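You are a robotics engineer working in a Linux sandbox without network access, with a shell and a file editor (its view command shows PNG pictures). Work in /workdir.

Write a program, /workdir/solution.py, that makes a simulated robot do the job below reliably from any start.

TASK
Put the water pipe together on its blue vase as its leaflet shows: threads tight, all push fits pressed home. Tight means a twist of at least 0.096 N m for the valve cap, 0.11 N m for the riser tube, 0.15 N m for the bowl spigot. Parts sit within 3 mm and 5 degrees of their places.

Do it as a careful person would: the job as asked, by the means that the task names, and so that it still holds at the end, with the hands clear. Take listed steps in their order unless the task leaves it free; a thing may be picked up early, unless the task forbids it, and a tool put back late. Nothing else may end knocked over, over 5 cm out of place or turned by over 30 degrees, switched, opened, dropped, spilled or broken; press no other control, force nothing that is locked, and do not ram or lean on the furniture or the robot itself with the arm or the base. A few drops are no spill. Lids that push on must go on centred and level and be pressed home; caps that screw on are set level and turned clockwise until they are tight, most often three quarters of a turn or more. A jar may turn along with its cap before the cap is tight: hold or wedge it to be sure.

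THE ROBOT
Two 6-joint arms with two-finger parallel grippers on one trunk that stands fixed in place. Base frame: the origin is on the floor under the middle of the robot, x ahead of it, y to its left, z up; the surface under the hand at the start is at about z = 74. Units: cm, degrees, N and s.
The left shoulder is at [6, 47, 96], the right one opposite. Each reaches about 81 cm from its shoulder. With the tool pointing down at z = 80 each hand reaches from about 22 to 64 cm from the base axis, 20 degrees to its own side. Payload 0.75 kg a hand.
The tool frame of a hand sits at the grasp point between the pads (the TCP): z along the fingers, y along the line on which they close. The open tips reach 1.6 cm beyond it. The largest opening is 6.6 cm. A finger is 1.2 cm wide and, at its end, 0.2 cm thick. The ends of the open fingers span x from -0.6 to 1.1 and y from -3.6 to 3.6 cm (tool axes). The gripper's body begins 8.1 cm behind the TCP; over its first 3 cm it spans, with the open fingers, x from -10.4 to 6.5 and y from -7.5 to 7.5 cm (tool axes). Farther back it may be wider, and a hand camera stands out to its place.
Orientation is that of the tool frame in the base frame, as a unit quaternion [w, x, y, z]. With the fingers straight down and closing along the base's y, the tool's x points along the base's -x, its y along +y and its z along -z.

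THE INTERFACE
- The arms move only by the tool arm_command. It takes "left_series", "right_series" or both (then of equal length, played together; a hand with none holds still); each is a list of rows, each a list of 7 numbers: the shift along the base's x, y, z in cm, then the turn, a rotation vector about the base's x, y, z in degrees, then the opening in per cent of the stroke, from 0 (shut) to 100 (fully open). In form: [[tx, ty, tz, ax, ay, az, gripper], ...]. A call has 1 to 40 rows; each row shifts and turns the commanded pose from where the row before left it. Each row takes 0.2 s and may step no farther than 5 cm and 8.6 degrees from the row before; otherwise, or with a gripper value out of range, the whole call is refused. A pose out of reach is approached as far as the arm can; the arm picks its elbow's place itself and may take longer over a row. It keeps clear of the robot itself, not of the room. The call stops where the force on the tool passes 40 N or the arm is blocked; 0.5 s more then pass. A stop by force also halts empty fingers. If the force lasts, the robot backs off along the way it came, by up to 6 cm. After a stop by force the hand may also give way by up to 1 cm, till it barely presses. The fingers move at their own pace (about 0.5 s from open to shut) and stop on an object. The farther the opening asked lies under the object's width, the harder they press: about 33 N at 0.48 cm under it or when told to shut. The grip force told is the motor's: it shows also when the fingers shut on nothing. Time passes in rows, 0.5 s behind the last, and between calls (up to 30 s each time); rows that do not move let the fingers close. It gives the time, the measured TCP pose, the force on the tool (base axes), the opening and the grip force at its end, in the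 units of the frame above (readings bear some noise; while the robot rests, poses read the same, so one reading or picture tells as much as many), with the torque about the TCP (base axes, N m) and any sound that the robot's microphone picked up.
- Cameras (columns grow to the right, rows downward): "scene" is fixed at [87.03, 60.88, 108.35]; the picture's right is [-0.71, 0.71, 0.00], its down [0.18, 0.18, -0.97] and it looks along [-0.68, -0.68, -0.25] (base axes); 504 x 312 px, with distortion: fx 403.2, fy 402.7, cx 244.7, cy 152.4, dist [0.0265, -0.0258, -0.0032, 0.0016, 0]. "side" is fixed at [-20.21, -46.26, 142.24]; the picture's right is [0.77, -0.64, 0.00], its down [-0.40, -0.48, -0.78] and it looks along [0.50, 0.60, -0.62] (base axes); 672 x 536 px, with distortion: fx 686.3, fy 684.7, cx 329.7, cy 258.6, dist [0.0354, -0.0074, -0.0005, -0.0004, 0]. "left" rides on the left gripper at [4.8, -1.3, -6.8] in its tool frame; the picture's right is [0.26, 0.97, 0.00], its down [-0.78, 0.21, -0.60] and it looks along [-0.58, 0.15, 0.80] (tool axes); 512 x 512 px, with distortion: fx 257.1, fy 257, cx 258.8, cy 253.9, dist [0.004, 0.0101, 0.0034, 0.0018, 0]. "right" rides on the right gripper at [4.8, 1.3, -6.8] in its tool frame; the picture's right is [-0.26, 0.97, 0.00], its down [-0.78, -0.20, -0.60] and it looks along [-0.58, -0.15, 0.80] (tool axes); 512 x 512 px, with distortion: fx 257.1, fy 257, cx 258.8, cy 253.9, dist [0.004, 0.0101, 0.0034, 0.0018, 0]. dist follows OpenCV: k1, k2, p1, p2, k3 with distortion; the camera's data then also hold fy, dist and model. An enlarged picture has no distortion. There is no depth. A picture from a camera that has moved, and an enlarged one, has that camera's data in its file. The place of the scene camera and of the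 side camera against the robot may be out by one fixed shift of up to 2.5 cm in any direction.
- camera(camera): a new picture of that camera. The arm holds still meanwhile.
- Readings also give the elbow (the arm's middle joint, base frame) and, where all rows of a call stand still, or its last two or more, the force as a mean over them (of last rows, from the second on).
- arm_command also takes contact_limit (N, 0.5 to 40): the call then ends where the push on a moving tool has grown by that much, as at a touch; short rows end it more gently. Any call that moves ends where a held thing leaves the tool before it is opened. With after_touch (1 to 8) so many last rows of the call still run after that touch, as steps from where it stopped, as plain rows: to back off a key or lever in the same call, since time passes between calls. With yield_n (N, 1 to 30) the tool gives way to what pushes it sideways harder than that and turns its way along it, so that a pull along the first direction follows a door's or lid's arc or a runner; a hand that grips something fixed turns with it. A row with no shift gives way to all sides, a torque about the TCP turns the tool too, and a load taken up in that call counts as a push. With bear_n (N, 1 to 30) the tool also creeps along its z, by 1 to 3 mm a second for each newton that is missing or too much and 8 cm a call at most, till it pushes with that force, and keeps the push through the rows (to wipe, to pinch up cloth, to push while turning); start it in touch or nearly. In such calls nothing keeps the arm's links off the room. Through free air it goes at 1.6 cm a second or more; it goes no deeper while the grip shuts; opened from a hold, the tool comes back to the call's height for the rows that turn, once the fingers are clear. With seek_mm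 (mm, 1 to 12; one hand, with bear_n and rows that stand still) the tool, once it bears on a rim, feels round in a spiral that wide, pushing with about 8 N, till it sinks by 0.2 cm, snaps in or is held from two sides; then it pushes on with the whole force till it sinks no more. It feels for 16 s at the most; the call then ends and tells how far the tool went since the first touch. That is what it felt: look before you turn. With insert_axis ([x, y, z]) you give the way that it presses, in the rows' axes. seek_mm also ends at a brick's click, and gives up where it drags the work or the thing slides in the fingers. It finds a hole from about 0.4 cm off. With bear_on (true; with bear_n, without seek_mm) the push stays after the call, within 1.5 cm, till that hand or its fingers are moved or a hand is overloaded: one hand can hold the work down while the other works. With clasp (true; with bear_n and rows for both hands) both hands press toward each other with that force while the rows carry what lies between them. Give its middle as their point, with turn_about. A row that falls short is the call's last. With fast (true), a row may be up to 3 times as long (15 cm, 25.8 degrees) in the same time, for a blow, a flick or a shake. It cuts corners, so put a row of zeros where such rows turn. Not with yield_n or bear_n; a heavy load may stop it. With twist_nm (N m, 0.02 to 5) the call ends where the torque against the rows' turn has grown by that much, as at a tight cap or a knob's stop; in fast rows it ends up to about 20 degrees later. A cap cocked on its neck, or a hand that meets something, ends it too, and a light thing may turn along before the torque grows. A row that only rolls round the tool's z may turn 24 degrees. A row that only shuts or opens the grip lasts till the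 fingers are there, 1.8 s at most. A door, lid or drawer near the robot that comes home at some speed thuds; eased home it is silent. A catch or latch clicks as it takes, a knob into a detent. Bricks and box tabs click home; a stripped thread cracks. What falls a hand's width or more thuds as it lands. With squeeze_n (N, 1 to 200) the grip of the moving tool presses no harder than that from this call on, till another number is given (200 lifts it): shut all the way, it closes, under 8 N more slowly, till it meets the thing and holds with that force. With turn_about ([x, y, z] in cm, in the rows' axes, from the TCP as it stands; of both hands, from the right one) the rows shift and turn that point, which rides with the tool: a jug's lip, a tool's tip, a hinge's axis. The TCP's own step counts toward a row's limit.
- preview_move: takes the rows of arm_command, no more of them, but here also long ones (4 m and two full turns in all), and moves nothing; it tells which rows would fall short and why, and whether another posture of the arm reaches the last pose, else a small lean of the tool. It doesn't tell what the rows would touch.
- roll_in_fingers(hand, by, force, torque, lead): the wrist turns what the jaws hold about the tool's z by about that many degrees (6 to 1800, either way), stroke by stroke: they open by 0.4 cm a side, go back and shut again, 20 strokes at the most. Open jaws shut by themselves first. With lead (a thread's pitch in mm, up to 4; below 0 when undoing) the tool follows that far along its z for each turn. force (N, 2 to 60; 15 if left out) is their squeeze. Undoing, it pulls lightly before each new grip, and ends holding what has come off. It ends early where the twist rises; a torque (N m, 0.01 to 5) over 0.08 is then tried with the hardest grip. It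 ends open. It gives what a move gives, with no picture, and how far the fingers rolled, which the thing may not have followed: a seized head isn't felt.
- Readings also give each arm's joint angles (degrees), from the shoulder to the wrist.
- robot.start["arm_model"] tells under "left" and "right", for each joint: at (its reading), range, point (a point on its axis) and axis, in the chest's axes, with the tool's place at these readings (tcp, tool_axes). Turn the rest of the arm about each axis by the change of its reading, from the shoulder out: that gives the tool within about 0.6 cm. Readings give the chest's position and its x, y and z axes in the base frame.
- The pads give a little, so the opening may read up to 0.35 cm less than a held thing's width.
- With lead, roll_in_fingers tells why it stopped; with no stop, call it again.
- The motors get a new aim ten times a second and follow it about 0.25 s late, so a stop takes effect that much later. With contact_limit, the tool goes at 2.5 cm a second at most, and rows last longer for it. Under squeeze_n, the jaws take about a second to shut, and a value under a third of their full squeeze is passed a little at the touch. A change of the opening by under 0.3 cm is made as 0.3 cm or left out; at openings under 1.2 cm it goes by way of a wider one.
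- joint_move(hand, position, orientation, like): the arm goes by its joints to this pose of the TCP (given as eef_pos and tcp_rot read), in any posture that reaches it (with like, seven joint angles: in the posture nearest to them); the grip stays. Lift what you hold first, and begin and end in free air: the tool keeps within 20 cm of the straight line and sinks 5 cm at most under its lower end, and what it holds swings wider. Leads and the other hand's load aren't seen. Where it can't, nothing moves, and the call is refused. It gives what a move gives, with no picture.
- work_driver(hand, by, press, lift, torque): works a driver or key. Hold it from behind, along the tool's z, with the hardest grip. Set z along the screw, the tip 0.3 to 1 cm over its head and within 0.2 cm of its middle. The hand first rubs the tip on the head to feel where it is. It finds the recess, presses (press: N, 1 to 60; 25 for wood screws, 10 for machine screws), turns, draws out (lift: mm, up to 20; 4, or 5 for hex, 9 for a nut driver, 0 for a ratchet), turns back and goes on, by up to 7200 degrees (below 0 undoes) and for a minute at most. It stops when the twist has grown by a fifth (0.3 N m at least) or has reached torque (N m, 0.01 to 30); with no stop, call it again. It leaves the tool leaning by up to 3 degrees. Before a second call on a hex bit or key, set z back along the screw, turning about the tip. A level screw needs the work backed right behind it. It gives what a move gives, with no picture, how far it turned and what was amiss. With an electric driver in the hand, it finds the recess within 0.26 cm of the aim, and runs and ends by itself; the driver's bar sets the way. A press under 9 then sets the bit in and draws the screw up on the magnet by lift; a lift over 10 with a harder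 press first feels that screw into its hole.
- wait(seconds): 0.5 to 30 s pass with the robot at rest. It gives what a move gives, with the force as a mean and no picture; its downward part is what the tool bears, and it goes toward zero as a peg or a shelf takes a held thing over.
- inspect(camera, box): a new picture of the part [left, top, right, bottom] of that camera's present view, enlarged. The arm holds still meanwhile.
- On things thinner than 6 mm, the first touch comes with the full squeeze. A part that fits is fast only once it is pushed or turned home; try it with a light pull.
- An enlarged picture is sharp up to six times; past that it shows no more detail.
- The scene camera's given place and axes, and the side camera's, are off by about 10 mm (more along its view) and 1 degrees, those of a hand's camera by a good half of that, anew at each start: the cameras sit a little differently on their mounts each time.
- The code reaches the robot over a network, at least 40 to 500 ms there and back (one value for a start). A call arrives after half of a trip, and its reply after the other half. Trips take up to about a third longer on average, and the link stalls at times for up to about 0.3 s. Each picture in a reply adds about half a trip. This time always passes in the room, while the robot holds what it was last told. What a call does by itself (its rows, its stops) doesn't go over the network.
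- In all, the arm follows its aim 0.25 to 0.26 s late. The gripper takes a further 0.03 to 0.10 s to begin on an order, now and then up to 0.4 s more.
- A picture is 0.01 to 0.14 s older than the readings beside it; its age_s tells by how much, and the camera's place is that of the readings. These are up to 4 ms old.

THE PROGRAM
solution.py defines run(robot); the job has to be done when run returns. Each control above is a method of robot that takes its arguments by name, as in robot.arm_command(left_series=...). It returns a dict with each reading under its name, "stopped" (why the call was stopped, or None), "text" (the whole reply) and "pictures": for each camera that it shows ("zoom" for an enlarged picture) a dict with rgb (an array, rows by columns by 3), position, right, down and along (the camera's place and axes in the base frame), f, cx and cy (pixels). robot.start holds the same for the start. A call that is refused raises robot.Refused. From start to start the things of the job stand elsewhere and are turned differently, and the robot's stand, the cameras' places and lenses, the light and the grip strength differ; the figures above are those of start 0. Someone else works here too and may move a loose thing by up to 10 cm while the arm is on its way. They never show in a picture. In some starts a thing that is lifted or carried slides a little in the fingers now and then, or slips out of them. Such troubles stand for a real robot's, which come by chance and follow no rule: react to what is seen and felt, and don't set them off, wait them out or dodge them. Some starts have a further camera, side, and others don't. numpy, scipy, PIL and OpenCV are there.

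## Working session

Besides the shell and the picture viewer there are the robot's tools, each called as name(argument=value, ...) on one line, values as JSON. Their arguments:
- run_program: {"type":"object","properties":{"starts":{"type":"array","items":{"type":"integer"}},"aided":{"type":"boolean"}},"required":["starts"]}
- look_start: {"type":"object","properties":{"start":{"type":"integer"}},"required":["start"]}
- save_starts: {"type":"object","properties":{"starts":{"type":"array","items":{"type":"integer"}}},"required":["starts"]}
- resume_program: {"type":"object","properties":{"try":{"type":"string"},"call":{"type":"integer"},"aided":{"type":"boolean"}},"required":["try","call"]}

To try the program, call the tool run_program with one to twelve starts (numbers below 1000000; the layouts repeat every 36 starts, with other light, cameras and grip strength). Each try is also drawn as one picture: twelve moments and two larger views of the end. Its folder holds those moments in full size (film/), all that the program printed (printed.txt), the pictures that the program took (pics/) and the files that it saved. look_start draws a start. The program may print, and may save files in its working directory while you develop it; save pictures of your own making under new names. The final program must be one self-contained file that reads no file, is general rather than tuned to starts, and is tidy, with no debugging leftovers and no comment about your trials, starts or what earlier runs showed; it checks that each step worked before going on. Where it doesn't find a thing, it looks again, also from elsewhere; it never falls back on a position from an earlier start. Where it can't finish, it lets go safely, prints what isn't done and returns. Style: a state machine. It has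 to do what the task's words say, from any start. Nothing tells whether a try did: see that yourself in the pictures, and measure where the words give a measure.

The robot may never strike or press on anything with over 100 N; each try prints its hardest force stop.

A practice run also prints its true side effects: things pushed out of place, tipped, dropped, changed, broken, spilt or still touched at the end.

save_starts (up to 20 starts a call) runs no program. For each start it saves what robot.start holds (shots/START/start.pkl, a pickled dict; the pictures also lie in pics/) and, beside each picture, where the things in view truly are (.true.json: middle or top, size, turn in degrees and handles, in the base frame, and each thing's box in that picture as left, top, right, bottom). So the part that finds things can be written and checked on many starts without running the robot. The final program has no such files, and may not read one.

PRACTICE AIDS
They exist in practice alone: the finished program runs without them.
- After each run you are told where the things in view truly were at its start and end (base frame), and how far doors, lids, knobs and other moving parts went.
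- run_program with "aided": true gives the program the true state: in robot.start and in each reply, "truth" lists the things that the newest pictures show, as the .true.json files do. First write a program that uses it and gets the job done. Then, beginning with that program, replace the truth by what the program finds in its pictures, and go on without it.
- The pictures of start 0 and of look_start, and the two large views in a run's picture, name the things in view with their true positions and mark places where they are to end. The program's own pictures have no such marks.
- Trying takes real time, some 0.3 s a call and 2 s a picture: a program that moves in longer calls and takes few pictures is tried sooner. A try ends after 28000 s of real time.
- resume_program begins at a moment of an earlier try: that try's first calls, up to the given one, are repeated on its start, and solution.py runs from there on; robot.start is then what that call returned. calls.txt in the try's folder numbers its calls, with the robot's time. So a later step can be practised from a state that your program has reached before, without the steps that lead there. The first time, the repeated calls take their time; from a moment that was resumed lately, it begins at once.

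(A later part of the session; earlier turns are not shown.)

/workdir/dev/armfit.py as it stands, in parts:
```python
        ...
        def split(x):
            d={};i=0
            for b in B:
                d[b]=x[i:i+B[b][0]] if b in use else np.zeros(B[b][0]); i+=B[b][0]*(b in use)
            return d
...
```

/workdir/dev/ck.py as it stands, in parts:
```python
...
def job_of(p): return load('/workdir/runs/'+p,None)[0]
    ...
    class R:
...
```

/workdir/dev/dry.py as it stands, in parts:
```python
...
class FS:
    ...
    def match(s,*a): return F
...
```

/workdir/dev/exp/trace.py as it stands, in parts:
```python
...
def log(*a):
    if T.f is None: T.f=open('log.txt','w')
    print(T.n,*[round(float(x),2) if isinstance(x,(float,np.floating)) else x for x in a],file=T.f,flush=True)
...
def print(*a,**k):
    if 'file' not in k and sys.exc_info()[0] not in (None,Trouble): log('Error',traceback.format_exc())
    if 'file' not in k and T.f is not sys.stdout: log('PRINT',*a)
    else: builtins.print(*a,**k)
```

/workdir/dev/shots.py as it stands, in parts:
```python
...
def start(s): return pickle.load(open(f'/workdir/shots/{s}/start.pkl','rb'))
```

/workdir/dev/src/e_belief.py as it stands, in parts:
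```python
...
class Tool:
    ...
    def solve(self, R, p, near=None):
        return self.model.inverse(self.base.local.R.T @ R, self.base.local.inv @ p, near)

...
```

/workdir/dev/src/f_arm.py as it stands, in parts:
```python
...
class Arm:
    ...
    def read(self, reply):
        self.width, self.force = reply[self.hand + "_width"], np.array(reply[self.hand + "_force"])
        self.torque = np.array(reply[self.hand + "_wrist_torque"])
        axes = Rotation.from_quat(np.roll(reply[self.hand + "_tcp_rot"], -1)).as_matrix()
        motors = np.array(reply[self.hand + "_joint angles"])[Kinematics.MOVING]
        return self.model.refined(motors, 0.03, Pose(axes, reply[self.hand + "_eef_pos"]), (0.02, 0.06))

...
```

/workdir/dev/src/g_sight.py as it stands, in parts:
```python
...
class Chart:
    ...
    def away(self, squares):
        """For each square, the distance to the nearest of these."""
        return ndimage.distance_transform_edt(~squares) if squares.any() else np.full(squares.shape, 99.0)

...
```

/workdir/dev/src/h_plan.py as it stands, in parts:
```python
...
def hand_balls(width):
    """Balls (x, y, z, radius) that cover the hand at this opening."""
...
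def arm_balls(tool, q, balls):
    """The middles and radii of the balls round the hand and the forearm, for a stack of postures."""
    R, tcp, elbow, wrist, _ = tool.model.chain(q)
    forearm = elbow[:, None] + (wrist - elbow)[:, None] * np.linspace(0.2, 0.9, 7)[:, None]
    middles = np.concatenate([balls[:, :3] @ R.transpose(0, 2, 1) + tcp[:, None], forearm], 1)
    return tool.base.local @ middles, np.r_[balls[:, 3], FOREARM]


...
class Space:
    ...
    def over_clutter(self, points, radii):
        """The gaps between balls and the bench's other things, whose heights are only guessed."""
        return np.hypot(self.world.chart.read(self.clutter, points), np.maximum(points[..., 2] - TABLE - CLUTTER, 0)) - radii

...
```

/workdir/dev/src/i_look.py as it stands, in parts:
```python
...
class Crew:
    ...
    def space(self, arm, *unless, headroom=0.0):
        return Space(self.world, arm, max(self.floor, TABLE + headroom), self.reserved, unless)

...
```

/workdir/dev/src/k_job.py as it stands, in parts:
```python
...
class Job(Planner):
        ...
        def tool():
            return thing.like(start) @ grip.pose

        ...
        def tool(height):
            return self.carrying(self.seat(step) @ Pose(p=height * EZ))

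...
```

```bash
cd /workdir/dev; cat src/g_sight.py
```

```text
# ---------------------------------------------------------------- learning from pictures

WORK_SPACE = np.array([[17.0, -54.0], [82.0, 54.0]])
LONG = ("hub", "riser", "hose spigot")
SURE = 0.28
SYMMETRY = {"hub": 180, "rack": 360, "block": 90}


def resting(name, pose):
    """The pose nearest to this one in which a thing rests firmly on the table."""
    middle, firm = pose @ SHAPES[name].middle, rests(name)[name in ("hub", "hose spigot"):]
    rest = min(firm, key=lambda rest: abs(angle(rest.axis, EZ) - angle(pose.axis, EZ)))
    pose = pose.turned(swing(pose.axis, rot(EZ * (heading(pose.axis) - heading(rest.axis))) @ rest.axis), middle)
    if name == "hub":
        pose = pose.turned(swing(pose.R[:, 0], pose.R[:, 0] * [1, 1, 0]), middle)
    return pose.shifted(EZ * (rest @ SHAPES[name].middle - middle))


def sunk(name, pose):
    """How far a thing with this pose would reach down into the table."""
    return TABLE - (pose @ SHAPES[name].corners)[:, 2].min()


class Shot:
    """A picture from a hand's camera, to be used before that arm moves on."""

    def __init__(self, world, arm, box=None):
        self.world, self.arm, self.camera = world, arm, arm.tool.camera
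        self.view = arm.picture(box)

    @classmethod
    def of(cls, world, arm, thing, margin=1.0):
        return cls(world, arm, arm.box_round(thing.middle, thing.shape.radius + margin))

    def blockers(self, *unless):
        inward = self.camera.pose.inv
        return [(shape, inward @ pose) for shape, pose in self.world.solids() if shape not in unless]

    def shows(self, point):
        point = self.camera.pose.inv @ point
        return point[2] > 1 and self.view.holds(self.view.project(point))

    def slopes(self, frame, shape):
        point = frame.pose @ shape.middle
        return twice(self.camera.pose.R.T) @ (frame.slopes(point) - self.camera.slopes(point))

    def match(self, frame, shape, slack=variances([0.06, 0.06, 0.15], 1.0)):
        slopes = self.slopes(frame, shape)
        doubt = 2 * slopes @ self.world.belief.doubt @ slopes.T + slack
        return find(self.view, shape, self.camera.pose.inv @ frame.pose, self.blockers(shape), doubt)

    def tint(self, fit, name):
        """The share of a fitted thing that has the right colour."""
        points = fit.pose @ fit.shape.facing(fit.pose.inv.p)
        points = points[self.view.holds(self.view.project(points)) & ~hidden(points, fit.blockers)]
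        if len(points) < 3:
            return 0.0
        return painted(sample(self.view.colour, self.view.project(points)[None]), PAINT[name]).mean()

    def convinces(self, fit, name):
        """Whether a fit is whole enough to stand for a new find; seen end-on, a long part is like any knob."""
        pose = self.camera.pose @ fit.pose
        slopes = self.camera.slopes(pose.p)[2]
        if sunk(name, pose) > 1.2 + 2 * math.sqrt(slopes @ self.world.belief.doubt @ slopes) + 2 * (name == "ball"):
            return False
        if name in LONG and abs(fit.pose.axis @ unit(fit.pose.p)) > 0.93 and fit.score < 0.55:
            return False
        whole = fit.share > 0.6 or fit.outline.length > 65
        return whole and fit.weakest() > (0.25 if name in (*LONG, "rack") else 0.38) and self.tint(fit, name) > 0.3

    def below(self, uv, height):
        """The point at this height that a pixel shows."""
        camera = self.camera.pose
        ray = self.view.ray(uv) @ camera.R.T
        return camera.p + ray * (height - camera.p[2]) / np.minimum(ray[..., 2:], -0.05)

    def beside(self, solids):
        """The pixels that look at the work space and show none of these placed shapes."""
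        w, h = self.view.size
        spots = self.below(np.stack(np.meshgrid(np.arange(2, w, 4), np.arange(2, h, 4)), -1), TABLE + 2)
        mask = ((spots[..., :2] > WORK_SPACE[0]) & (spots[..., :2] < WORK_SPACE[1])).all(-1)
        mask = cv2.resize(mask.astype(np.uint8), (w, h))
        for shape, pose in solids:
            for solid in shape.solids:
                points = pose @ solid.corners
                if (points[:, 2] > 0.8).sum() > 2:
                    points[:, 2] = np.maximum(points[:, 2], 0.8)
                    corners = cv2.convexHull(self.view.project(points).astype(np.int32))
                    cv2.fillConvexPoly(mask, corners, 0)
                    cv2.polylines(mask, [corners], True, 0, 9)
        return mask > 0

    def patches(self, paint, radius, mask):
        """The pixels at the middles of patches of about this colour and size."""
        colour = self.view.colour
        here = painted(colour, paint) & mask
        if paint == "steel":
            shine = np.log(colour[..., 2] + 0.3)
            streaked = cv2.dilate(abs(shine - cv2.GaussianBlur(shine, (0, 0), 3)), np.ones((5, 5), np.uint8)) > 0.07
            here = streaked & (cv2.erode(here.astype(np.uint8), np.ones((7, 7), np.uint8)) > 0)
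        if paint == "white":
            here &= colour[..., 2] > 1.2
        here = pooled(here.astype(np.float32), 4)
        size = 0.2 * radius * self.view.f / (self.camera.pose.p[2] - TABLE)
        strength = cv2.GaussianBlur(here, (0, 0), 0.6 * size) - cv2.GaussianBlur(here, (0, 0), 1.8 * size)
        found = []
        while strength.max() > 0.07 and len(found) < 5:
            v, u = np.unravel_index(strength.argmax(), strength.shape)
            found.append(np.array([4 * u + 2, 4 * v + 2]))
            cv2.circle(strength, (int(u), int(v)), int(1.3 * size) + 2, 0, -1)
        return found

    def guesses(self, name, uv, reach, fallen):
        """How well each way of resting near this pixel suits the picture, as (score, name, pose in the room)."""
        shape, camera, found = SHAPES[name], self.camera.pose, []
        blockers = self.blockers(shape)
        props = [blocker for blocker in blockers if blocker[0] in (SHAPES["rack"], SHAPES["block"])]
        for rest in rests(name)[:None if fallen else 2 if name in LONG else 1]:
            middles = np.array([self.below(uv, (rest @ shape.middle)[2] + rise) for rise in (0, 0.7, 2.3)])
            spot = middles[hidden(camera.inv @ (middles - 0.4 * EZ), props).argmin()] - rest @ shape.middle
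            upright = abs(rest.axis[2]) > 0.99
            for yaw in range(0, SYMMETRY.get(name, 1) if upright else 360, 15 if shape.radius > 3.5 else 10 if name in LONG else 30):
                pose = camera.inv @ Pose(rot(EZ * yaw), spot) @ rest
                if yaw == 0:
                    near = [blocker for blocker in blockers if in_line(shape, pose, *blocker)]
                score, pose = search(self.view, shape, pose, reach, near)[0]
                found.append((score, name, camera @ pose))
        return sorted(found, key=first, reverse=True)

    def sheet(self):
        """The pose of the leaflet, as a sheet brighter than all round it, and how many cm of its border agree."""
        shine = cv2.dilate(self.view.tone.min(2), np.ones((3, 3), np.uint8))
        paper = cv2.dilate(painted(self.view.colour, "paper").astype(np.uint8), np.ones((5, 5), np.uint8))
        rays = self.view.ray(np.stack(np.meshgrid(*map(np.arange, self.view.size // 8)), -1).reshape(-1, 2) * 8 + 4)
        free = ~hidden(20 * rays, self.blockers()[:4]).reshape(self.view.size[::-1] // 8)
        foot, top = SHAPES["leaflet"].corners[[0, 4]] * [1, 0, 1]
        up, long = unit(top - foot), norm(top - foot)
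        border = [(foot + y * EY + s * long * up, up * (2 * s - 1)) for y in range(-18, 19, 4) for s in (0, 1)]
        border += [(foot + 21 * s * EY + h * up, s * EY) for h in range(3, 30, 4) for s in (1, -1)]
        points = np.array([[point - 0.6 * out, point + 0.9 * out] for point, out in border])
        spots = np.stack(np.meshgrid(np.arange(58, 88, 0.8), np.arange(-32, 18, 1.0), [TABLE]), -1).reshape(-1, 3)
        found = []
        for yaw in range(-14, 15, 2):
            uv = self.view.project(self.camera.pose.inv @ (points @ rot(EZ * yaw).T + spots[:, None, None]))
            u, v = np.moveaxis(np.clip(uv, 0, self.view.size - 1).astype(int), -1, 0)
            agree = np.clip((shine[v, u] @ [1, -1]) / 10, 0, 1) * paper[v, u][..., 0] - 0.5
            length = 8 * (agree * (self.view.holds(uv) & free[v // 8, u // 8]).all(-1)).sum(1)
            found.append((length.max(), Pose(rot(EZ * yaw), spots[length.argmax()])))
        return max(found, key=first)

    def absorb(self, frame, fit, limit=35.0):
        """Corrects the belief by a fit, unless the two are too much at odds."""
        middle = fit.pose @ fit.shape.middle
        flaw = variances(0.015, 200 if fit.shape is SHAPES["ball"] else min(1.0, 2.0 / fit.shape.radius))
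        squashed = any(arm.held is frame and "seal" in frame.name for arm in self.world.arms)
        flaw[:3, :3] += np.outer(middle, middle) * ((0.04 if squashed else 0.012) / min(fit.shape.radius, 4.0)) ** 2
        for coarseness in (30.0, 1.0):
            slopes = fit.root @ self.slopes(frame, fit.shape)
            miss = -fit.misfit(self.camera.pose.inv @ frame.pose)
            noise = coarseness * (1 + (0.52 / fit.score) ** 7) * (np.eye(6) + fit.root @ flaw @ fit.root.T)
            if coarseness > 1:
                fit.surprise = self.world.belief.surprise(slopes, miss, noise / 15)
                if fit.surprise > limit:
                    return False
            self.world.belief.learn(slopes, miss, noise)
        return True


class Chart:
    """What the pictures have shown of the table top, in squares of 1 cm."""

    def __init__(self):
        x, y = np.meshgrid(*(np.arange(low, high + 1) for low, high in WORK_SPACE.T), indexing="ij")
        self.spots = np.stack([x, y, np.full(x.shape, TABLE)], -1)
        self.seen, self.bare, self.searched, self.inside = np.zeros((4, *x.shape))

    def add(self, shot):
        points = shot.camera.pose.inv @ self.spots
        uv = shot.view.project(points)
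        seen = shot.view.holds(uv) & (sample(shot.beside(shot.blockers()).astype(np.float32), uv) > 0.5)
        seen = seen * np.clip((60 - norm(points, axis=-1)) / 20, 0, 1)
        self.seen += seen
        self.searched += seen
        self.bare += seen * (sample(shot.view.colour, uv)[..., 1] < 0.22)

    def wipe(self, spot, radius):
        stale = (norm((self.spots - spot)[..., :2], axis=-1) < radius) & (self.bare < 0.1 * self.seen)
        self.seen[stale] = 0

    def away(self, squares):
        """For each square, the distance to the nearest of these."""
        return ndimage.distance_transform_edt(~squares) if squares.any() else np.full(squares.shape, 99.0)

    def fence(self, points):
        """Notes how far each square lies inside the area that these points span."""
        sides = ConvexHull(points[:, :2]).equations
        self.inside = -(self.spots[..., :2] @ sides[:, :2].T + sides[:, 2]).max(-1)

    def clutter(self):
        """Squares on which something other than the table or a known thing was seen, and unseen ones beyond the fence."""
        return ndimage.binary_opening(np.where(self.seen > 0.3, self.bare < 0.1 * self.seen, self.inside < -4), np.ones((2, 2)))

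    def read(self, values, points):
        return ndimage.map_coordinates(values, np.moveaxis(points[..., :2] - WORK_SPACE[0], -1, 0), order=1, mode="nearest")


class World:
    def __init__(self, robot):
        self.belief, self.chart, self.sounds = Belief(), Chart(), collections.Counter()
        self.arms = [Arm(robot, self.belief, self.sounds, hand) for hand in HANDS]
        self.arms[0].other, self.arms[1].other = self.arms[::-1]
        self.things = {name: Thing(self.belief, name) for name in SHAPES}

    def known(self):
        return [thing for thing in self.things.values() if thing.known]

    def solids(self):
        hands = [(shape, arm.tool.pose) for arm in self.arms for shape in fingers(round(arm.width, 2))]
        return hands + [(thing.shape, thing.pose) for thing in self.known()]

    def pin(self, thing, pose, shift, turn, limit=20.0):
        """Learns that a thing has a pose, along those of the room's axes for which the deviation is small."""
        slopes, noise = thing.slopes(thing.middle), variances(shift, turn)
        miss = difference(pose, thing.pose, thing.pivot)
        if self.belief.surprise(slopes, miss, noise) < limit:
            self.belief.learn(slopes, miss, noise)

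    def settle(self, thing, slack=1.0):
        """Learns that a thing rests on the table, if it seems to."""
        pose = resting(thing.name, thing.pose)
        upright = abs(pose.axis[2]) > 0.99
        rack = self.things["rack"]
        if thing.name == "ball" and sunk("ball", thing.pose) < 0:
            return
        if upright or rack.known and norm(rack.middle - thing.middle) > 13:
            self.pin(thing, pose, slack * np.array([9, 9, 0.03 if upright else 0.08]),
                     slack * np.array([0.2, 0.2, 90]) if upright else 90, limit=14.0)

    def relax(self):
        """Lets newer pictures count for more than older ones."""
        for arm in self.arms:
            arm.tool.relax(0.004)
        for thing in self.known():
            if not thing.parent:
                thing.loosen(variances(0.05, 0.4))

    def doubt_between(self, frame, other, point):
        slopes = frame.slopes(point) - other.slopes(point)
        return slopes @ self.belief.doubt @ slopes.T

    def check(self, shot, thing, mover=None, least=0.36):
        """Looks for a thing where it should be: the fit if it is there, None if it is out of sight, else False.

        The mover is the frame that takes the blame if the thing shows clearly better a little way off.
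        """
        fit = shot.match(thing, thing.shape)
        if fit.share < (0.15 if fit.score > 0.65 else 0.3) and fit.outline.length < 10:
            return None
        if mover and fit.score < 0.62:
            moved = shot.match(thing, thing.shape, variances(0.5, 6.0))
            if moved.score > max(fit.score + 0.12, 0.5) and moved.share > max(0.8 * fit.share, 0.3):
                fit = moved
                mover.jostle()
        if 0.36 <= fit.score < least:
            return None
        patchy = thing.name in LONG and not thing.parent and fit.weakest() < 0.4 * fit.score
        seen = fit.score >= least and not patchy and shot.tint(fit, thing.name) >= 0.25
        if seen and not shot.absorb(thing, fit):
            if mover and fit.score > 0.55:
                mover.jostle()
            seen = shot.absorb(thing, fit)
        if not seen:
            return False if fit.share > 0.6 or fit.outline.length > 10 and fit.score < 0.25 else None
        sight = unit(shot.camera.pose.p - thing.middle)
        if all(angle(sight, other) > 15 for other in thing.sightings):
            thing.sightings.append(sight)
            thing.trust += fit.score - 0.3
        return fit

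    def review(self, shot):
        """Checks the known things in a picture, and forgets those that are missed more often than seen."""
        for thing in sorted(self.known(), key=lambda thing: -thing.shape.radius):
            if thing.name in PAINT and shot.shows(thing.middle):
                seen = thing.trust > SURE and self.check(shot, thing)
                if seen is False and not thing.parent and self.check(Shot.of(self, shot.arm, thing), thing) is False:
                    thing.trust = min(thing.trust - 0.25, SURE)

    def missing(self, name):
        """Whether a thing is to be looked for; the block is like a bit of the rack, which has to be found first."""
        return self.things[name].trust <= SURE and (name != "block" or self.things["rack"].known)

    def scan(self, shot, paints, fallen):
        """Looks in a picture for the missing things of these colours."""
        for paint in paints:
            for name in filter(self.missing, PAINTS[paint][3]):
                mask = shot.beside(shot.blockers(*[SHAPES["rack"], SHAPES["block"]] * (paint in ("red", "steel") or fallen)))
                radius = min(SHAPES[name].radius, 5.0)
                leads = [shot.guesses(name, uv, 1.0 + 0.6 * radius, fallen)[0] for uv in shot.patches(paint, radius, mask)]
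                for score, _, pose in sorted(leads, key=first, reverse=True)[:2]:
                    if score > (0.27 if name in LONG else 0.33) and self.missing(name):
                        self.identify(shot.arm, name, pose, fallen)

    def identify(self, arm, name, pose, fallen):
        """Takes a close picture of what may be a missing thing, and weighs it against the others of its colour."""
        spot = pose @ SHAPES[name].middle
        shot = Shot(self, arm, arm.box_round(spot, SHAPES[name].radius + 1.2))
        camera = shot.camera.pose
        uv, fits = shot.view.project(camera.inv @ spot), []
        doubt = twice(camera.R.T) @ variances([0.5, 0.5, 0.9], 5.0) @ twice(camera.R)
        for rival in PAINTS[PAINT[name]][3]:
            shape = SHAPES[rival]
            if not self.missing(rival) and norm(self.things[rival].middle - spot) > shape.radius:
                continue
            guesses = shot.guesses(rival, uv, 1.0 + abs(shape.radius - SHAPES[name].radius), fallen or shape.radius < 2.5)
            for score, _, guess in guesses[:2]:
                for spin in (0, 180) if rival == "hub" else (0,):
                    if score > max(0.26, guesses[0][0] - 0.08):
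                        fit = find(shot.view, shape, camera.inv @ guess @ Pose(rot(EZ * spin)), shot.blockers(shape), doubt)
                        if shot.convinces(fit, rival):
                            odd = guess.axis[2] < 0.7 and rival not in LONG and not fallen
                            fits.append(((fit.score - 0.25 - 0.08 * odd) * fit.outline.length ** 0.4, rival, fit))
        if fits:
            _, name, fit = max(fits, key=first)
            if fit.score > 0.44 and fit.score - 0.3 > self.things[name].trust:
                self.admit(shot, self.things[name], fit)

    def reconsider(self, arm, thing, fit):
        """Takes a loose thing to lie in some other way if that suits a close picture clearly better."""
        trust, thing.trust = thing.trust, fit.score - 0.2
        self.identify(arm, thing.name, thing.pose, True)
        thing.trust = trust

    def admit(self, shot, thing, fit):
        pose = shot.camera.pose @ fit.pose
        if thing.name == "ball" or thing.name == "bead" and pose.axis[2] < 0:
            pose = pose.turned(swing(pose.axis, EZ if thing.name == "ball" else -pose.axis), pose @ thing.pivot)
        thing.put(spun_like(pose, thing.pose) if thing.shape.round else pose, variances(4.0, 12.0))
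        thing.trust, thing.sightings = fit.score - 0.3, [unit(shot.camera.pose.p - thing.middle)]
        shot.absorb(thing, fit)
        if thing.trust > SURE:
            self.settle(thing, 8.0)
        else:
            thing.loosen(variances(0.4, 4.0))
        self.chart.wipe(thing.middle, thing.shape.radius + 0.6 * thing.shape.height)

    def seek_leaflet(self, arm):
        length, pose = Shot(self, arm).sheet()
        leaflet = self.things["leaflet"]
        if (length - 25) / 70 > leaflet.trust:
            leaflet.put(pose, variances(1.0, 2.0))
            leaflet.trust = (length - 25) / 70
```

```bash
cd /workdir/dev; cp -r src /tmp/src_bak10; cat exp/trace.py | head -120; ls /workdir; ls /workdir/runs 2>/dev/null | tail -40
```

```text
# ---- development tracing (not part of the final program)
import resource, pickle, time, os, sys, traceback
cv2.setNumThreads(1); resource.setrlimit(resource.RLIMIT_CPU,(2500,2500))
np.set_printoptions(precision=2,suppress=True,linewidth=220)
NAME={'water pipe vase':'vase','large white seal':'white seal','water pipe hub':'hub','valve ball':'ball','small black seal':'black seal','valve cap':'valve cap','hose spigot':'hose spigot','riser tube':'riser','brass collar':'collar','green stem bead':'bead','coal dish':'dish','bowl spigot':'bowl spigot','orange bowl seal':'orange seal','clay pipe head':'head','coal lid':'lid'}
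J=[None]
class T: noise=0; pipe=[]; f=None; n=0; t=0; truth={}; fresh={}; pics=0; last=None
def log(*a):
    if T.f is None: T.f=open('log.txt','w')
    print(T.n,*[round(float(x),2) if isinstance(x,(float,np.floating)) else x for x in a],file=T.f,flush=True)
USUAL=('eef_pos','tcp_rot','force','torque','width','angles','elbow','chest','time','text','pictures','truth','stopped','joints allow','stops so far')
class Spy:
    def __init__(s,robot): s.robot=robot; s.start=robot.start; s.Refused=robot.Refused
    def __getattr__(s,name):
        def call(**k):
            r=getattr(s.robot,name)(**k); T.n+=1; T.t=r.get('time',T.t)
            if r.get('truth'): T.fresh={NAME[t['name']]:t for t in r['truth'] if t['name'] in NAME}; T.truth.update(T.fresh)
            if name not in('camera','inspect'):
                T.last=r; h=k.get('hand') or ('left' if 'left_series' in k else 'right')
                log('   .',name[:4],h[0],len(k.get(h+'_series',[])),{a:b for a,b in k.items() if 'series' not in a and a!='hand'} or '',np.array(r[h+'_eef_pos']),'F',np.array(r[h+'_force']),'Mz',r[h+'_wrist_torque'][2],'w',r[h+'_width'],r[h+'_grip_force'],r['stopped'] or '',{a:b for a,b in r.items() if not any(u in a for u in USUAL)} or '')
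            if r.get('heard'): T.noise=2
            if T.noise and name in('camera','inspect') and T.fresh: T.noise-=1; log('  Z',*[f"{n[:5]} {t['foot_top_z'][0]}/{t['centre'][2]}/{t['foot_top_z'][1]}" for n,t in T.fresh.items() if t['centre'][2]>82])
            return r
        return call
def overlay(fit,text,size=300):
    view,shape,pose=fit.view,fit.shape,fit.pose
    uv=view.project(pose@shape.corners); lo,hi=np.maximum(uv.min(0),0),np.minimum(uv.max(0),view.size); s=max((hi-lo).max()*1.3,20); c=(lo+hi)/2; k=size/s
    M=np.array([[k,0,size/2-k*c[0]],[0,k,size/2-k*c[1]]]); im=cv2.warpAffine(view.rgb,M,(size,size),flags=cv2.INTER_CUBIC)
    if hasattr(fit,'agreement') and len(fit.agreement)==len(fit.outline.uv):
        for (u,v),a in zip(fit.outline.uv*k+M[:,2],fit.agreement): cv2.circle(im,(int(u*16),int(v*16)),10,(0,255,0) if a>.35 else (255,0,0),-1,cv2.LINE_AA,4)
    im=np.ascontiguousarray(im[::-1,::-1,::-1]); cv2.putText(im,text,(3,14),0,.45,(0,255,255),1)
    T.pics+=1; cv2.imwrite(f'fit_{T.n:04d}_{T.pics:04d}_{text.split(":")[0].replace(" ","_")}.jpg',im)
def after(cls,name):
    def wrap_(hook):
        old=getattr(cls,name)
        def new(*a,**k): r=old(*a,**k); hook(r,*a,**k); return r
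        new.__name__=name; setattr(cls,name,new)
    return wrap_
def told(th):
    t=T.fresh.get(th.name)
    return f"{th.middle} t{angle(th.pose.axis,EZ):.1f}"+(f" loc {th.local.p}" if th.parent else '')+(f" TRUE {t['centre']} t{t['tilt']} y{t['yaw']:.0f}" if t else '')
@after(Shot,'match')
def _(fit,shot,frame,shape,*a):
    if not a: T.fit=fit
@after(World,'check')
def _(r,world,shot,th,*a,**k):
    f=r or T.fit
    if f is not T.fit: log('  MOVED',th.name,T.fit.score)
    if r is None and f.share<.15: return
    if th.base.name=='vase' and th is not J[0].newest and r is not False and sys._getframe(2).f_code.co_name in('<listcomp>','look_at_pipe'):
        T.pipe.append(f"{th.name[:3]}{'' if r else '?'}{int(f.score*100)}"+(f"!{f.surprise:.0f}" if getattr(f,'surprise',0)>8 else '')); return
    if T.pipe:
        h=world.things['hub']; h=h if h.parent and h is not J[0].newest else world.things['vase']; t=T.fresh.get(h.name) or T.fresh.get('vase')
        log('  pipe',*T.pipe,h.middle[:2],f"{heading(h.pose.R[:,0]):.0f}",*((t['centre'],t['yaw'],f"t{t['tilt']}") if t else ())); T.pipe=[]
    if not QUIET[0] or r is False: 
        log('  check',shot.arm.hand[0],th.name,'ok' if r else r,f.score,f.share,round(getattr(f,'surprise',-1)),told(th)); overlay(f,f'{th.name}: {T.n} {f.score:.2f} {"ok" if r else r}')
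QUIET=[0]
_review=World.review
def review(w,s): QUIET[0]=1; _review(w,s); QUIET[0]=0
World.review=review
@after(World,'admit')
def _(r,world,shot,th,fit): log('  FOUND',shot.arm.hand[0],th.name,fit.score,'weak',fit.weakest(),told(th)); overlay(fit,f'found {th.name}: {T.n} {fit.score:.2f}')
@after(Planner,'turning')
def _(r,job,step):
    if r[2]: log('HOLD',r[2].cost,r[2].grip.pose@PINCH,r[2].grip.pose.axis,len(r[1]))
@after(Job,'in_place')
def _(r,job,step,arm): log('CONFIRM',step.name,bool(r),job.height(step),angle(job.things[step.name].local.axis,EZ),job.unsnapped())
@after(Shot,'sheet')
def _(r,shot): log('  sheet',r[0],r[1].p,heading(r[1].R[:,0]))
class Saver(pickle.Pickler):
    def persistent_id(s,o):
        if isinstance(o,Spy): return ('robot',0)
        if isinstance(o,type) and globals().get(o.__name__) is o: return ('cls',o.__name__)
        if type(o) is Shape: return ('shape',[k for k in SHAPES if SHAPES[k] is o][0])
        if isinstance(o,Step): return ('step',STEPS.index(o))
def save(job,state):
    with open(f'ck_{T.n:04d}_{state}.pkl','wb') as f: Saver(f).dump((job,state,T.n))
def load(path,robot):
    class L(pickle.Unpickler):
        def find_class(s,m,n): return getattr(robot,'Refused',Trouble) if n=='Refused' else super().find_class(m,n)
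        def persistent_load(s,i): return {'robot':lambda k:robot,'cls':globals().get,'shape':SHAPES.get,'step':STEPS.__getitem__}[i[0]](i[1])
    job,state,T.n=L(open(path,'rb')).load()
    for k,v in dict(mishaps=(Trouble,),ready=job.__dict__.get('site') is None,states=0,bumps=[],pressed=[],pops=job.world.sounds['pop'],checks=collections.Counter()).items(): job.__dict__.setdefault(k,v)
    job.chart.__dict__.setdefault('inside',job.__dict__.get('inside') if job.__dict__.get('inside') is not None else 0*job.chart.seen)
    if job.__dict__.get('site') is None: job.site=job.things['vase'].pose.p
    if not hasattr(job.world,'sounds'):
        done=[s for s in STEPS if s not in job.todo]; job.presses=0; job.target=None; job.worker=job.arms[0]
        job.world.sounds=job.arms[0].sounds=job.arms[1].sounds=collections.Counter(snap=sum(bool(s.press) for s in done))
        for s in done: job.attach(s,0,.015,.25)
        if done: job.things['vase'].jostle(.5)
    return job,state
@after(Arm,'glide')
def _(r,arm,pose,*a,**k):
  if T.f is not sys.stdout: T.f.seek(T.f.tell()-1); print(' miss',(10*(arm.tool.pose@PINCH-pose@PINCH)).round(1),file=T.f)
def traced(job,state,stop=None):
    J[0]=job
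    while state:
        log('STATE',state.__name__,job.todo[0].name if job.todo else '',f'{T.t:.0f}s cpu {time.process_time():.0f} {resource.getrusage(0).ru_maxrss>>10}M'); save(job,state.__name__)
        if stop and stop(job,state.__name__): return
        try: state=job.attempt(state)
        except Exception: log(traceback.format_exc()); return
        e=job.errand
        if state and state.__name__ in('take','offer','fit','set_down','tug') and e and e.cost<np.inf: log('ERRAND',e.arm.hand,e.thing.name,e.cost,'fit' if job.arrive.__name__=='fit' and not e.onward else e.goal.p,(e.grip.pose@PINCH)[::2],'tilts',angle((e.start@e.grip.pose).axis,-EZ),angle((e.goal@e.grip.pose).axis,-EZ))
def begin(robot,ck=None,stop=None):
    robot=Spy(robot)
    if ck: job,state=load('/workdir/runs/'+ck,robot); job.robot=robot
    else:
        job,state=Job(robot),'survey'
        for a in job.arms: a.lens.rgb=None
    return job,getattr(job,state)
_play=Arm.play
def play(arm,aims,pace,**k):
    a,m,t=arm.aim.copy(),arm.tool.motors.copy(),T.t; r=_play(arm,aims,pace,**k)
    with open('moves.pk','ab') as f: pickle.dump((T.n,arm.hand,t,T.t,a,np.array(aims),m,arm.tool.motors.copy(),arm.sense.copy(),arm.lag(m),arm.lag(arm.tool.motors),sys._getframe(1).f_code.co_name,sys._getframe(1).f_locals.get('free')),f)
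    return r
Arm.play=play
Job.deadline=math.inf; Arm.cast=np.ones(3,np.float32); Arm.steadies=False; Arm.failures=[]; Job.tries=Job.carries=0
import builtins
__pycache__
dev
pics
runs
shots
solution.py
start0
043_start141
043_start142
044_start144
044_start145
044_start146
044_start147
044_start148
044_start149
044_start150
044_start151
044_start152
044_start154
044_start156
044_start157
045_start158
045_start159
045_start161
045_start162
045_start164
045_start165
045_start166
045_start168
045_start173
045_start176
045_start179
045_start183
046_start200
046_start201
046_start202
046_start203
046_start204
046_start205
046_start206
046_start207
046_start208
046_start209
046_start210
046_start211
047_start205
047_start208
```

```bash
cd /workdir/dev; cat ck.py; cat rg; cat sm; cat dry.py; cat ed.py
```

```text
import glob,os,sys,time
os.environ.setdefault('OPENBLAS_NUM_THREADS','1')
for _f in sorted(glob.glob('/workdir/dev/src/*.py'))+['/workdir/dev/exp/trace.py']: exec(compile(open(_f).read(),_f,'exec'))
T.f=sys.stdout
def job_of(p): return load('/workdir/runs/'+p,None)[0]
import json
def load_pic(path):
    p=json.load(open(path[:-4]+'.json')); p={k:(np.array(v) if isinstance(v,list) else v) for k,v in p.items()}
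    p['rgb']=cv2.imread(path)[...,::-1].copy(); return p
def shot_of(job,hand,path):
    class R:
        def inspect(s,**k): return {'pictures':{'zoom':load_pic('/workdir/runs/'+path)}}
    arm=job.arms[hand]; arm.robot=R(); v=View.of(load_pic('/workdir/runs/'+path)); t=v.pose@arm.tool.mount.inv
    arm.tool.follow(arm.model.inverse(t.R,t.p)[0]); return Shot(job.world,arm,[0])
def draw(view,shape,pose,im=None,col=(0,255,0),blockers=()):
    if im is None: im=view.rgb.copy()
    for u,v in Outline(view,shape,pose,blockers,5).uv: cv2.circle(im,(int(u*16),int(v*16)),12,col,-1,cv2.LINE_AA,4)
    return im
#!/bin/bash
# rg run from to: log lines of a call range
W=${W:-160} /workdir/dev/lg "$1" | awk -v a=$2 -v b=$3 '$1+0>=a && $1+0<=b'
#!/bin/bash
# sm run [pattern]: event summary
W=${W:-160} /workdir/dev/lg "$1" "${2:-.}" | grep "PRINT\|CONFIRM\|ERRAND\|HOLD\|IDLE\|STROKE [0-9].[0-9][0-9]\|TINT\|heard\|STOP\|Error\|File\|STATE \(fini\|give\|make\|offer\|set_\)" | sed -e 's/\[[^]]*\] F /F/' -e 's/ w [0-9. ]*{/ {/'
"""Dry run from a checkpoint: perfect arms, no pictures."""
from ck import *
import ck
G=ck.__dict__
def play(arm,aims,pace,**k):
    T.n+=1; arm.aim=aims[-1]; m=arm.tool.motors
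    if sys._getframe(1).f_code.co_name=='lean': arm.sounds['snap']+=1; return
    for _ in range(4): m=m+arm.aim-arm.lead(m)
    arm.tool.follow(m); e=JJ.errand
    arm.width=max(arm.opening,(lambda g:g.closing or g.width or 1)(sys._getframe(2).f_locals['grip']) if sys._getframe(2).f_code.co_name=='grasp' else arm.width if arm.busy else 0)
    if sys._getframe(2).f_code.co_name in('screw','twist') and not arm.opening: arm.width=JJ.todo[0].pinch[1]
    arm.torque=np.array([0,0,.4*(arm.opening==0)])
Arm.play=play
class F: score=.8; share=.9
Crew.look=lambda *a: F
def lap(s,*a,**k):
    if sys._getframe(1).f_code.co_name=='in_place': s.attach(s.todo[0],0,.02,.3)
    return True,F
Crew.look_at_pipe=lap
class FS:
    def __init__(s,*a): pass
    def match(s,*a): return F
    def tint(s,*a): return 1
G['Shot']=FS
Crew.search=lambda *a:0
class R: Refused=KeyError
G['save']=lambda *a:0
if __name__=='__main__':
    JJ,state=load('/workdir/runs/'+sys.argv[1],R()); JJ.robot=R()
    traced(JJ,getattr(JJ,sys.argv[2] if len(sys.argv)>2 else state))
def sub(f,a,b,n=1):
    f='/workdir/dev/'+(f if '/' in f else 'src/'+[x for x in __import__('os').listdir('/workdir/dev/src') if x.startswith(f+'_')][0])
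    s=open(f).read(); assert s.count(a)>=1,(f,a); assert n==0 or s.count(a)==1,('many',a); open(f,'w').write(s.replace(a,b))
```

```bash
cd /workdir/dev; cat > q_tmp.py <<'EOF'
import glob,re,collections
# stats: in fit state, verdicts of own / other camera; in take (hand-over) verdict of taker
for run in sorted(glob.glob('/workdir/runs/04[3457]_start*')):
    try: L=open(run+'/log.txt').read().split('\n')
    except: continue
    out=[];state=None;err=None;cur=None;prev=None
    for l in L:
        p=l.split()
        if len(p)<2: continue
        if p[1]=='ERRAND': err=(p[2][0],l)
        if p[1]=='STATE':
            if cur and cur[2]: out.append(cur)
            prev,state=state,p[2]; part=' '.join(p[3:-4])
            cur=[state if state=='fit' else 'HAND',part,[],p[0]] if state=='fit' or (state=='take' and prev=='offer') else None
        if cur and p[1]=='check':
            m=re.match(r'\d+\s+check (\w) (.*?) (ok|False|None) ([\d.]+) ([\d.]+)',l)
            if m and m.group(2)==cur[1]: cur[2].append(('O' if m.group(1)==err[0] else 'x')+{'ok':'+','False':'F','None':'n'}[m.group(3)]+m.group(4)[1:4])
    for c in out:
        s=c[2]
        if c[0]=='fit' and (not any(t.startswith('x+') for t in s[:3]) or any('F' in t for t in s)) and c[1]!='ball' or c[0]=='HAND' and any('F' in t for t in s): print(run[-12:],c[3],c[0],c[1],' '.join(s))
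    print(run[-12:],'fits',sum(c[0]=='fit' for c in out),'hands',sum(c[0]=='HAND' for c in out))
EOF
python3 q_tmp.py | cut -c1-200
```

```text
043_start117 fits 14 hands 2
043_start119 fits 14 hands 1
043_start124 fits 14 hands 1
043_start127 fits 14 hands 2
043_start131 fits 13 hands 2
043_start133 1166 fit orange seal OF.34 x+.6 x+.63 x+.56 x+.65 O+.78 x+.68 x+.69 x+.72 x+.81
043_start133 fits 14 hands 3
043_start134 fits 14 hands 2
043_start136 996 fit bowl spigot O+.69 x+.7 x+.73 x+.69 x+.73 OF.66 x+.68 x+.73 x+.74 x+.75
043_start136 fits 15 hands 1
043_start138 fits 15 hands 3
043_start139 fits 14 hands 3
043_start141 1517 fit orange seal OF.31 x+.48 x+.37 x+.53 x+.58 O+.72 x+.59 x+.61 x+.65 x+.78
043_start141 fits 14 hands 3
043_start142 1229 fit lid O+.71 x+.49 xF.47 x+.46 x+.52 O+.75 x+.55 x+.62 x+.64 x+.64
043_start142 fits 14 hands 1
044_start144 fits 16 hands 2
044_start145 fits 11 hands 1
044_start146 fits 14 hands 3
044_start147 190 HAND hub O+.36 OF.34 x+.48 OF.23 x+.48
044_start147 203 fit hub O+.4 x+.73 x+.72 x+.55 O+.38 x+.5 x+.45 x+.41 xF.34
044_start147 322 fit black seal O+.46 xF.25 x+.69 x+.49 x+.56 O+.67 x+.63 x+.68 x+.68 x+.76
044_start147 fits 15 hands 2
044_start148 fits 10 hands 2
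044_start149 fits 14 hands 3
044_start150 fits 0 hands 0
044_start151 fits 14 hands 2
044_start152 454 fit hose spigot O+.41 xF.26 xF.22 xF.23 xF.18 O+.43 xF.22 xF.21 xF.26 xF.2
044_start152 1138 fit orange seal OF.33 x+.44 xF.5 xF.29 x+.4 OF.32 xF.26 xF.34 xF.35 x+.42 xF.2 xF.18 xF.19 xF.21
044_start152 1170 fit orange seal OF.28 xF.33 x+.36 xF.38 xF.44 OF.31 xF.45 xF.27 xF.25 xF.12
044_start152 fits 17 hands 4
044_start154 fits 14 hands 1
044_start156 fits 14 hands 1
044_start157 fits 14 hands 0
045_start158 786 fit hose spigot O+.38 xF.3 xF.28 xF.25 xF.52 O+.37 x+.51 x+.48 x+.5 x+.38
045_start158 1216 fit bowl spigot O+.57 x+.61 x+.64 x+.53 x+.68 OF.57 x+.7 x+.61 x+.65 x+.67
045_start158 1393 fit orange seal O+.6 x+.5 x+.59 x+.37 x+.55 OF.33 x+.53 x+.55 x+.56 x+.72
045_start158 fits 14 hands 2
045_start159 fits 14 hands 1
045_start161 fits 14 hands 0
045_start162 353 fit black seal O+.66 x+.68 x+.68 x+.58 x+.76 O+.52 x+.71 x+.62 x+.66 xn.29 xF.23
045_start162 1229 fit orange seal O+.68 x+.77 x+.84 x+.5 x+.43 OF.33 x+.43 x+.44 x+.43 x+.81
045_start162 fits 15 hands 2
045_start164 fits 14 hands 3
045_start165 fits 14 hands 2
045_start166 1365 fit orange seal O+.74 x+.54 x+.64 x+.55 x+.57 OF.34 x+.58 x+.58 x+.57 x+.79
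045_start166 fits 14 hands 3
045_start168 253 fit black seal O+.74 x+.57 x+.58 x+.41 xF.31 OF.36 xF.3 xF.34 xF.3 xF.35 x+.74
045_start168 1087 fit orange seal O+.69 x+.54 x+.72 x+.52 x+.58 OF.36 x+.57 x+.62 x+.6 x+.81
045_start168 fits 14 hands 1
045_start173 1253 fit orange seal O+.78 x+.72 x+.75 xF.64 x+.7 O+.41 x+.67 x+.71 x+.72 x+.76
045_start173 fits 15 hands 1
045_start176 fits 14 hands 1
045_start179 fits 14 hands 2
045_start183 fits 14 hands 2
047_start205 522 fit hose spigot O+.49 xF.2 x+.52 x+.46 x+.55 O+.49 x+.53 x+.56 x+.59 x+.56
047_start205 fits 14 hands 1
047_start208 fits 0 hands 0
```

```bash
cd /workdir/dev; cat > q2_tmp.py <<'EOF'
from ck import *
import multiprocessing
def one(f):
    try: job=job_of(f)
    except Exception as e: return None
    e=job.errand; arm=e.arm
    if arm.other.held: return None
    sp=job.space(arm,e.thing); t=e.start@e.grip.pose
    q=arm.tool.solve(t.R[None],t.p[None])[0]
    pts,rad=arm_balls(arm.tool,q,hand_balls(round(e.grip.opening,1)))
    g=sp.over_clutter(pts,rad)[0]
    ch=job.chart; seen=ndimage.binary_opening((ch.seen>0.3)&(ch.bare<0.1*ch.seen),np.ones((2,2)))
    sp.clutter=ch.away(seen); g2=sp.over_clutter(pts,rad)[0]
    big=rad>=1.7
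    return f,e.thing.name,round(e.cost,1),round(g.min(),2),round(g[big].min(),2),round(g2[big].min(),2),pts[0][big][g2[big].argmin()].round(1),rad[big][g2[big].argmin()]
fs=[f[len('/workdir/runs/'):] for f in sorted(glob.glob('/workdir/runs/04[3457]_start*/ck_*_take.pkl'))]
print(len(fs))
with multiprocessing.Pool(4) as P:
    for r in P.imap(one,fs,8):
        if r and r[3]<0.2: print(*r)
EOF
nproc; time python3 q2_tmp.py
```

```text
2
680
043_start117/ck_0865_take.pkl dish 8.7 -1.17 -1.17 -1.17 [ 48.7 -51.3  79.8] 2.0
043_start117/ck_0897_take.pkl bowl spigot 25.0 -2.3 -2.3 -2.3 [52.2 25.1 76.5] 2.3
043_start117/ck_0908_take.pkl bowl spigot 29.1 -1.15 -0.41 -0.41 [53.5 27.8 80.4] 2.0
043_start117/ck_0911_take.pkl bowl spigot 29.2 -0.64 -0.64 -0.64 [51.  25.1 80.4] 2.0
043_start119/ck_0965_take.pkl dish 8.6 -1.1 -1.1 -1.1 [ 52.5 -37.6  79.9] 2.0
043_start127/ck_0903_take.pkl dish 8.7 -1.15 -1.13 -0.21 [ 50.7 -46.8  79.9] 2.0
043_start133/ck_0891_take.pkl dish 8.7 -1.15 -1.05 -1.05 [ 47.1 -41.2  79.9] 2.0
043_start133/ck_0935_take.pkl dish 9.3 -1.15 -1.04 -1.04 [ 47.  -45.4  80. ] 2.0
043_start134/ck_0910_take.pkl dish 8.7 -1.17 -1.17 -1.17 [ 54.  -34.   79.8] 2.0
043_start138/ck_1018_take.pkl dish 8.8 -1.17 -1.17 -1.17 [ 51.8 -27.   79.8] 2.0
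043_start139/ck_0940_take.pkl dish 8.6 -1.18 -1.18 -1.18 [ 48.7 -36.1  79.8] 2.0
043_start141/ck_1262_take.pkl dish 8.7 -1.12 -1.12 -1.12 [ 50.3 -38.   79.9] 2.0
043_start142/ck_0902_take.pkl dish 8.6 -1.19 -1.19 -1.19 [ 47.3 -50.3  79.8] 2.0
044_start144/ck_1063_take.pkl dish 8.7 -1.14 -1.14 -1.14 [ 52.2 -34.5  79.9] 2.0
044_start145/ck_0661_take.pkl valve cap 9.5 -0.67 2.84 2.84 [21.   1.  83.6] 2.0
044_start145/ck_1166_take.pkl dish 9.1 -1.07 -1.07 -1.07 [ 54.9 -36.1  79.9] 2.0
044_start147/ck_0883_take.pkl dish 8.8 -1.19 -1.19 0.14 [ 51.1 -50.2  79.8] 2.0
044_start151/ck_0869_take.pkl dish 8.7 -1.16 -1.16 -1.16 [ 50.8 -37.3  79.8] 2.0
044_start151/ck_1085_take.pkl orange seal 14.4 -3.2 -3.2 -3.2 [ 29.5 -30.3  78. ] 3.2
044_start152/ck_0879_take.pkl dish 8.7 -1.15 -1.11 -1.11 [ 49.5 -50.3  79.9] 2.0
044_start156/ck_0871_take.pkl dish 8.8 -1.2 -1.2 -1.2 [ 50.8 -38.1  79.8] 2.0
045_start159/ck_0888_take.pkl dish 8.7 -1.15 -1.15 -1.15 [ 53.4 -40.   79.8] 2.0
045_start165/ck_0852_take.pkl collar 25.4 -0.63 -0.63 -0.63 [25.   6.9 80.3] 3.2
045_start166/ck_0727_take.pkl hose spigot 15.1 -3.2 -3.2 -3.2 [ 36.1 -30.9  79. ] 3.2
045_start166/ck_1128_take.pkl dish 8.8 -1.1 -1.1 -1.1 [ 50.8 -28.2  79.9] 2.0
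045_start168/ck_0307_take.pkl valve cap 25.0 -1.08 -1.08 -1.08 [57.8 19.9 78. ] 3.2
045_start168/ck_0316_take.pkl valve cap 28.9 -1.13 -1.13 -1.13 [57.6 19.9 77.9] 3.2
045_start168/ck_0864_take.pkl dish 8.7 -1.16 -1.16 2.81 [ 56.7 -47.2  83.3] 1.7
045_start176/ck_0821_take.pkl dish 8.7 -1.19 -1.19 58.1 [ 49.5 -19.9  86.6] 2.0
045_start179/ck_0917_take.pkl dish 8.8 -1.18 -1.18 -1.18 [ 51.2 -36.6  79.8] 2.0
045_start183/ck_0921_take.pkl dish 8.7 -1.16 -1.16 1.13 [ 53.8 -52.   79.8] 2.0
real	0m4.758s
user	0m4.402s
sys	0m0.490s
```

```bash
cd /workdir/dev; sed -n 1,181p src/b_shapes.py | grep -n "class Lathe" -A48; grep -n "def jostle" -B2 -A22 src/e_belief.py; cat settle.py | head -30; ls /workdir/runs/047_start208 | grep ck_ | tr '\n' ' '
```

```text
8:class Lathe:
9-    """A solid of revolution about z. The profile (r, z) runs out along the foot, up the side and back in.
10-
11-    A corner given as (r, z, SOFT) shows no line of its own; marks are further rings that do show one.
12-    """
13-
14-    def __init__(self, profile, at=(0, 0), marks=()):
15-        self.profile = np.array([corner[:2] for corner in profile], float)
16-        self.at = np.array([at[0], at[1], 0.0])
17-        self.marks = np.array(marks, float).reshape(-1, 2)
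18-        self.a, self.b = self.profile, np.roll(self.profile, -1, 0)
19-        along = unit(self.b - self.a)
20-        self.normal = along[:, ::-1] * [1, -1]
21-        self.before = np.roll(self.normal, 1, 0)
22-        self.sharp = np.array([len(corner) == 2 for corner in profile])
23-        i, share = spread(np.full(len(profile), 24))
24-        self.corners = revolve(self.profile[i], share * 2 * math.pi) + self.at
25-
26-    def edges(self, eye, step):
27-        """Points on rims and flanks: place, tangent, outward direction, and whether they lie on an outline."""
28-        eye = eye - self.at
29-        rho, facing = math.hypot(eye[0], eye[1]) + 1e-9, math.atan2(eye[1], eye[0])
30-        rings = np.vstack([self.a, self.marks])
31-        outward = np.tile([[0.7, 0.7]], (len(self.marks), 1))
32-        first, second = np.vstack([self.before, outward]), np.vstack([self.normal, outward])
33-        sharp = np.r_[self.sharp, np.ones(len(self.marks), bool)]
34-        i, share = spread(2 * math.pi * rings[:, 0] / step)
35-        phi = share * 2 * math.pi
36-        sight = np.stack([rho * np.cos(phi) - rings[i, 0], eye[2] - rings[i, 1]], 1)
37-        front, also = (first[i] * sight).sum(1) > 0, (second[i] * sight).sum(1) > 0
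38-        keep = (front != also) | (sharp[i] & front)
39-        i, phi, outline = i[keep], phi[keep] + facing, (front != also)[keep]
40-        rims = (revolve(rings[i], phi), np.stack([-np.sin(phi), np.cos(phi), 0 * phi], 1),
41-                revolve(unit(first[i] + second[i]), phi), outline)
42-        cosine = (self.a[:, 0] - self.normal[:, 1] * (eye[2] - self.a[:, 1]) / np.maximum(self.normal[:, 0], 1e-6)) / rho
43-        length = norm(self.b - self.a, axis=1) * ((self.normal[:, 0] > 0.02) & (abs(cosine) < 1))
44-        i, share = spread(length / step)
45-        phi = facing + np.r_[np.arccos(cosine[i]), -np.arccos(cosine[i])]
46-        i, share = np.r_[i, i], np.r_[share, share][:, None]
47-        flanks = (revolve(self.a[i] + (self.b - self.a)[i] * share, phi), revolve(unit(self.b - self.a)[i], phi),
48-                  revolve(self.normal[i], phi), np.ones(len(i), bool))
49-        place, tangent, out, outline = (np.concatenate(pair) for pair in zip(rims, flanks))
50-        return place + self.at, tangent, out, outline
51-
52-    def hides(self, points, eye):
53-        p = points - self.at
54-        d = eye - points
55-        nr, nz = self.normal.T
56-        u = (self.normal * self.a).sum(1) - p[:, 2:] * nz
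99-        return spun_like(self.pose, pose) if self.shape.round else self.pose
100-
101:    def jostle(self, share=1.0):
102-        """Allows for a shift of the thing: on the table or in its seat, or sliding and pivoting between fingers."""
103-        if isinstance(self.parent, Tool):
104-            self.loosen_about(PINCH, share ** 2 * variances([0.25, 0.08, 0.25], [7, 8, 4]))
105-        elif self.name == "vase":
106-            self.loosen(share ** 2 * variances([0.4, 0.4, 0.01], [0.05, 0.05, 5.0]))
107-        else:
108-            self.loosen(share ** 2 * variances(0.4, 5.0))
109-
110-    def loosen_about(self, point, doubt):
111-        lever = np.eye(6)
112-        lever[:3, 3:] = np.radians(cross(np.eye(3), self.local @ self.pivot - point)).T
113-        self.loosen(lever @ doubt @ lever.T)
114-
115-
116-class Tool:
117-    """The frame of an arm's fingers as it truly lies, from the motors' angles and the errors learnt so far.
118-
119-    The errors are the base's place and, for each joint, a zero offset, a sag per N m and a play that
120-    changes with posture.
121-    """
122-
123-    OFFSET = np.array([1.2, 1.2, 1.2, 2.5, 2.5, 2.5])
import json,glob,re,sys,numpy as np,cv2,pickle
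np.set_printoptions(precision=2,suppress=True,linewidth=200)
def pics(d):
    calls=[l.split() for l in open(d+'calls.txt')]
    pc=[int(c[0]) for c in calls if c[3] in('inspect','camera')]
    fs=sorted(glob.glob(d+'pics/*.json'),key=lambda f:int(re.findall(r'pics/(\d+)',f)[0]))
    return calls,dict(zip(pc,[f for f in fs if 'true' not in f and '/000' not in f]))
if __name__=='__main__':
  for run in sys.argv[1:]:
    d=f'../runs/{run}/'; calls,P=pics(d); out=[]
    for n in P:
        if n+1 in P and n-1 not in P and n>3:
            a,b=(json.load(open(P[k])) for k in(n,n+1))
            if np.linalg.norm(np.subtract(a['position'],b['position']))>2 or 'zoom' not in P[n] or 'zoom' not in P[n+1]: continue
            A,B=(cv2.imread(P[k][:-4]+'png',0).astype(np.float32) for k in(n,n+1))
            if a['f']>b['f']: continue
            s=a['f']/b['f']; M=np.array([[s,0,a['cx']-s*b['cx']],[0,s,a['cy']-s*b['cy']]])
            W=cv2.warpAffine(A,M,B.shape[::-1],flags=cv2.WARP_INVERSE_MAP|cv2.INTER_CUBIC)
            if (W==0).mean()>.3: continue
            (dx,dy),q=cv2.phaseCorrelate(W,B,cv2.createHanningWindow(B.shape[::-1],cv2.CV_32F))
            da=np.subtract(b['along'],a['along']); rd=-np.degrees([da@a['right'],da@a['down']])
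            out.append((n,float(calls[n-2][1])-float(calls[n-3][1]),a['age_s'],*np.degrees([dx/b['f'],dy/b['f']]),*rd,q))
    out=np.array(out); e=np.linalg.norm(out[:,3:5]-out[:,5:7],axis=1)
    print(run,len(out),'median',np.median(e)); print(out[np.argsort(-e)[:8]])
ck_0000_survey.pkl ck_0200_arrange.pkl ck_0200_choose.pkl ck_0200_make_site.pkl ck_0200_take.pkl ck_0213_carry.pkl ck_0213_offer.pkl ck_0215_carry.pkl ck_0215_offer.pkl ck_0217_carry.pkl ck_0217_offer.pkl ck_0219_take.pkl ck_0229_recover.pkl ck_0231_carry.pkl ck_0231_choose.pkl ck_0231_offer.pkl ck_0233_take.pkl ck_0248_recover.pkl ck_0250_carry.pkl ck_0250_choose.pkl ck_0250_offer.pkl ck_0253_take.pkl ck_0262_recover.pkl ck_0264_carry.pkl ck_0264_choose.pkl ck_0264_offer.pkl ck_0266_take.pkl ck_0269_give_up.pkl ck_0275_finish.pkl fit_0119_0024_found_black_seal.jpg 
```

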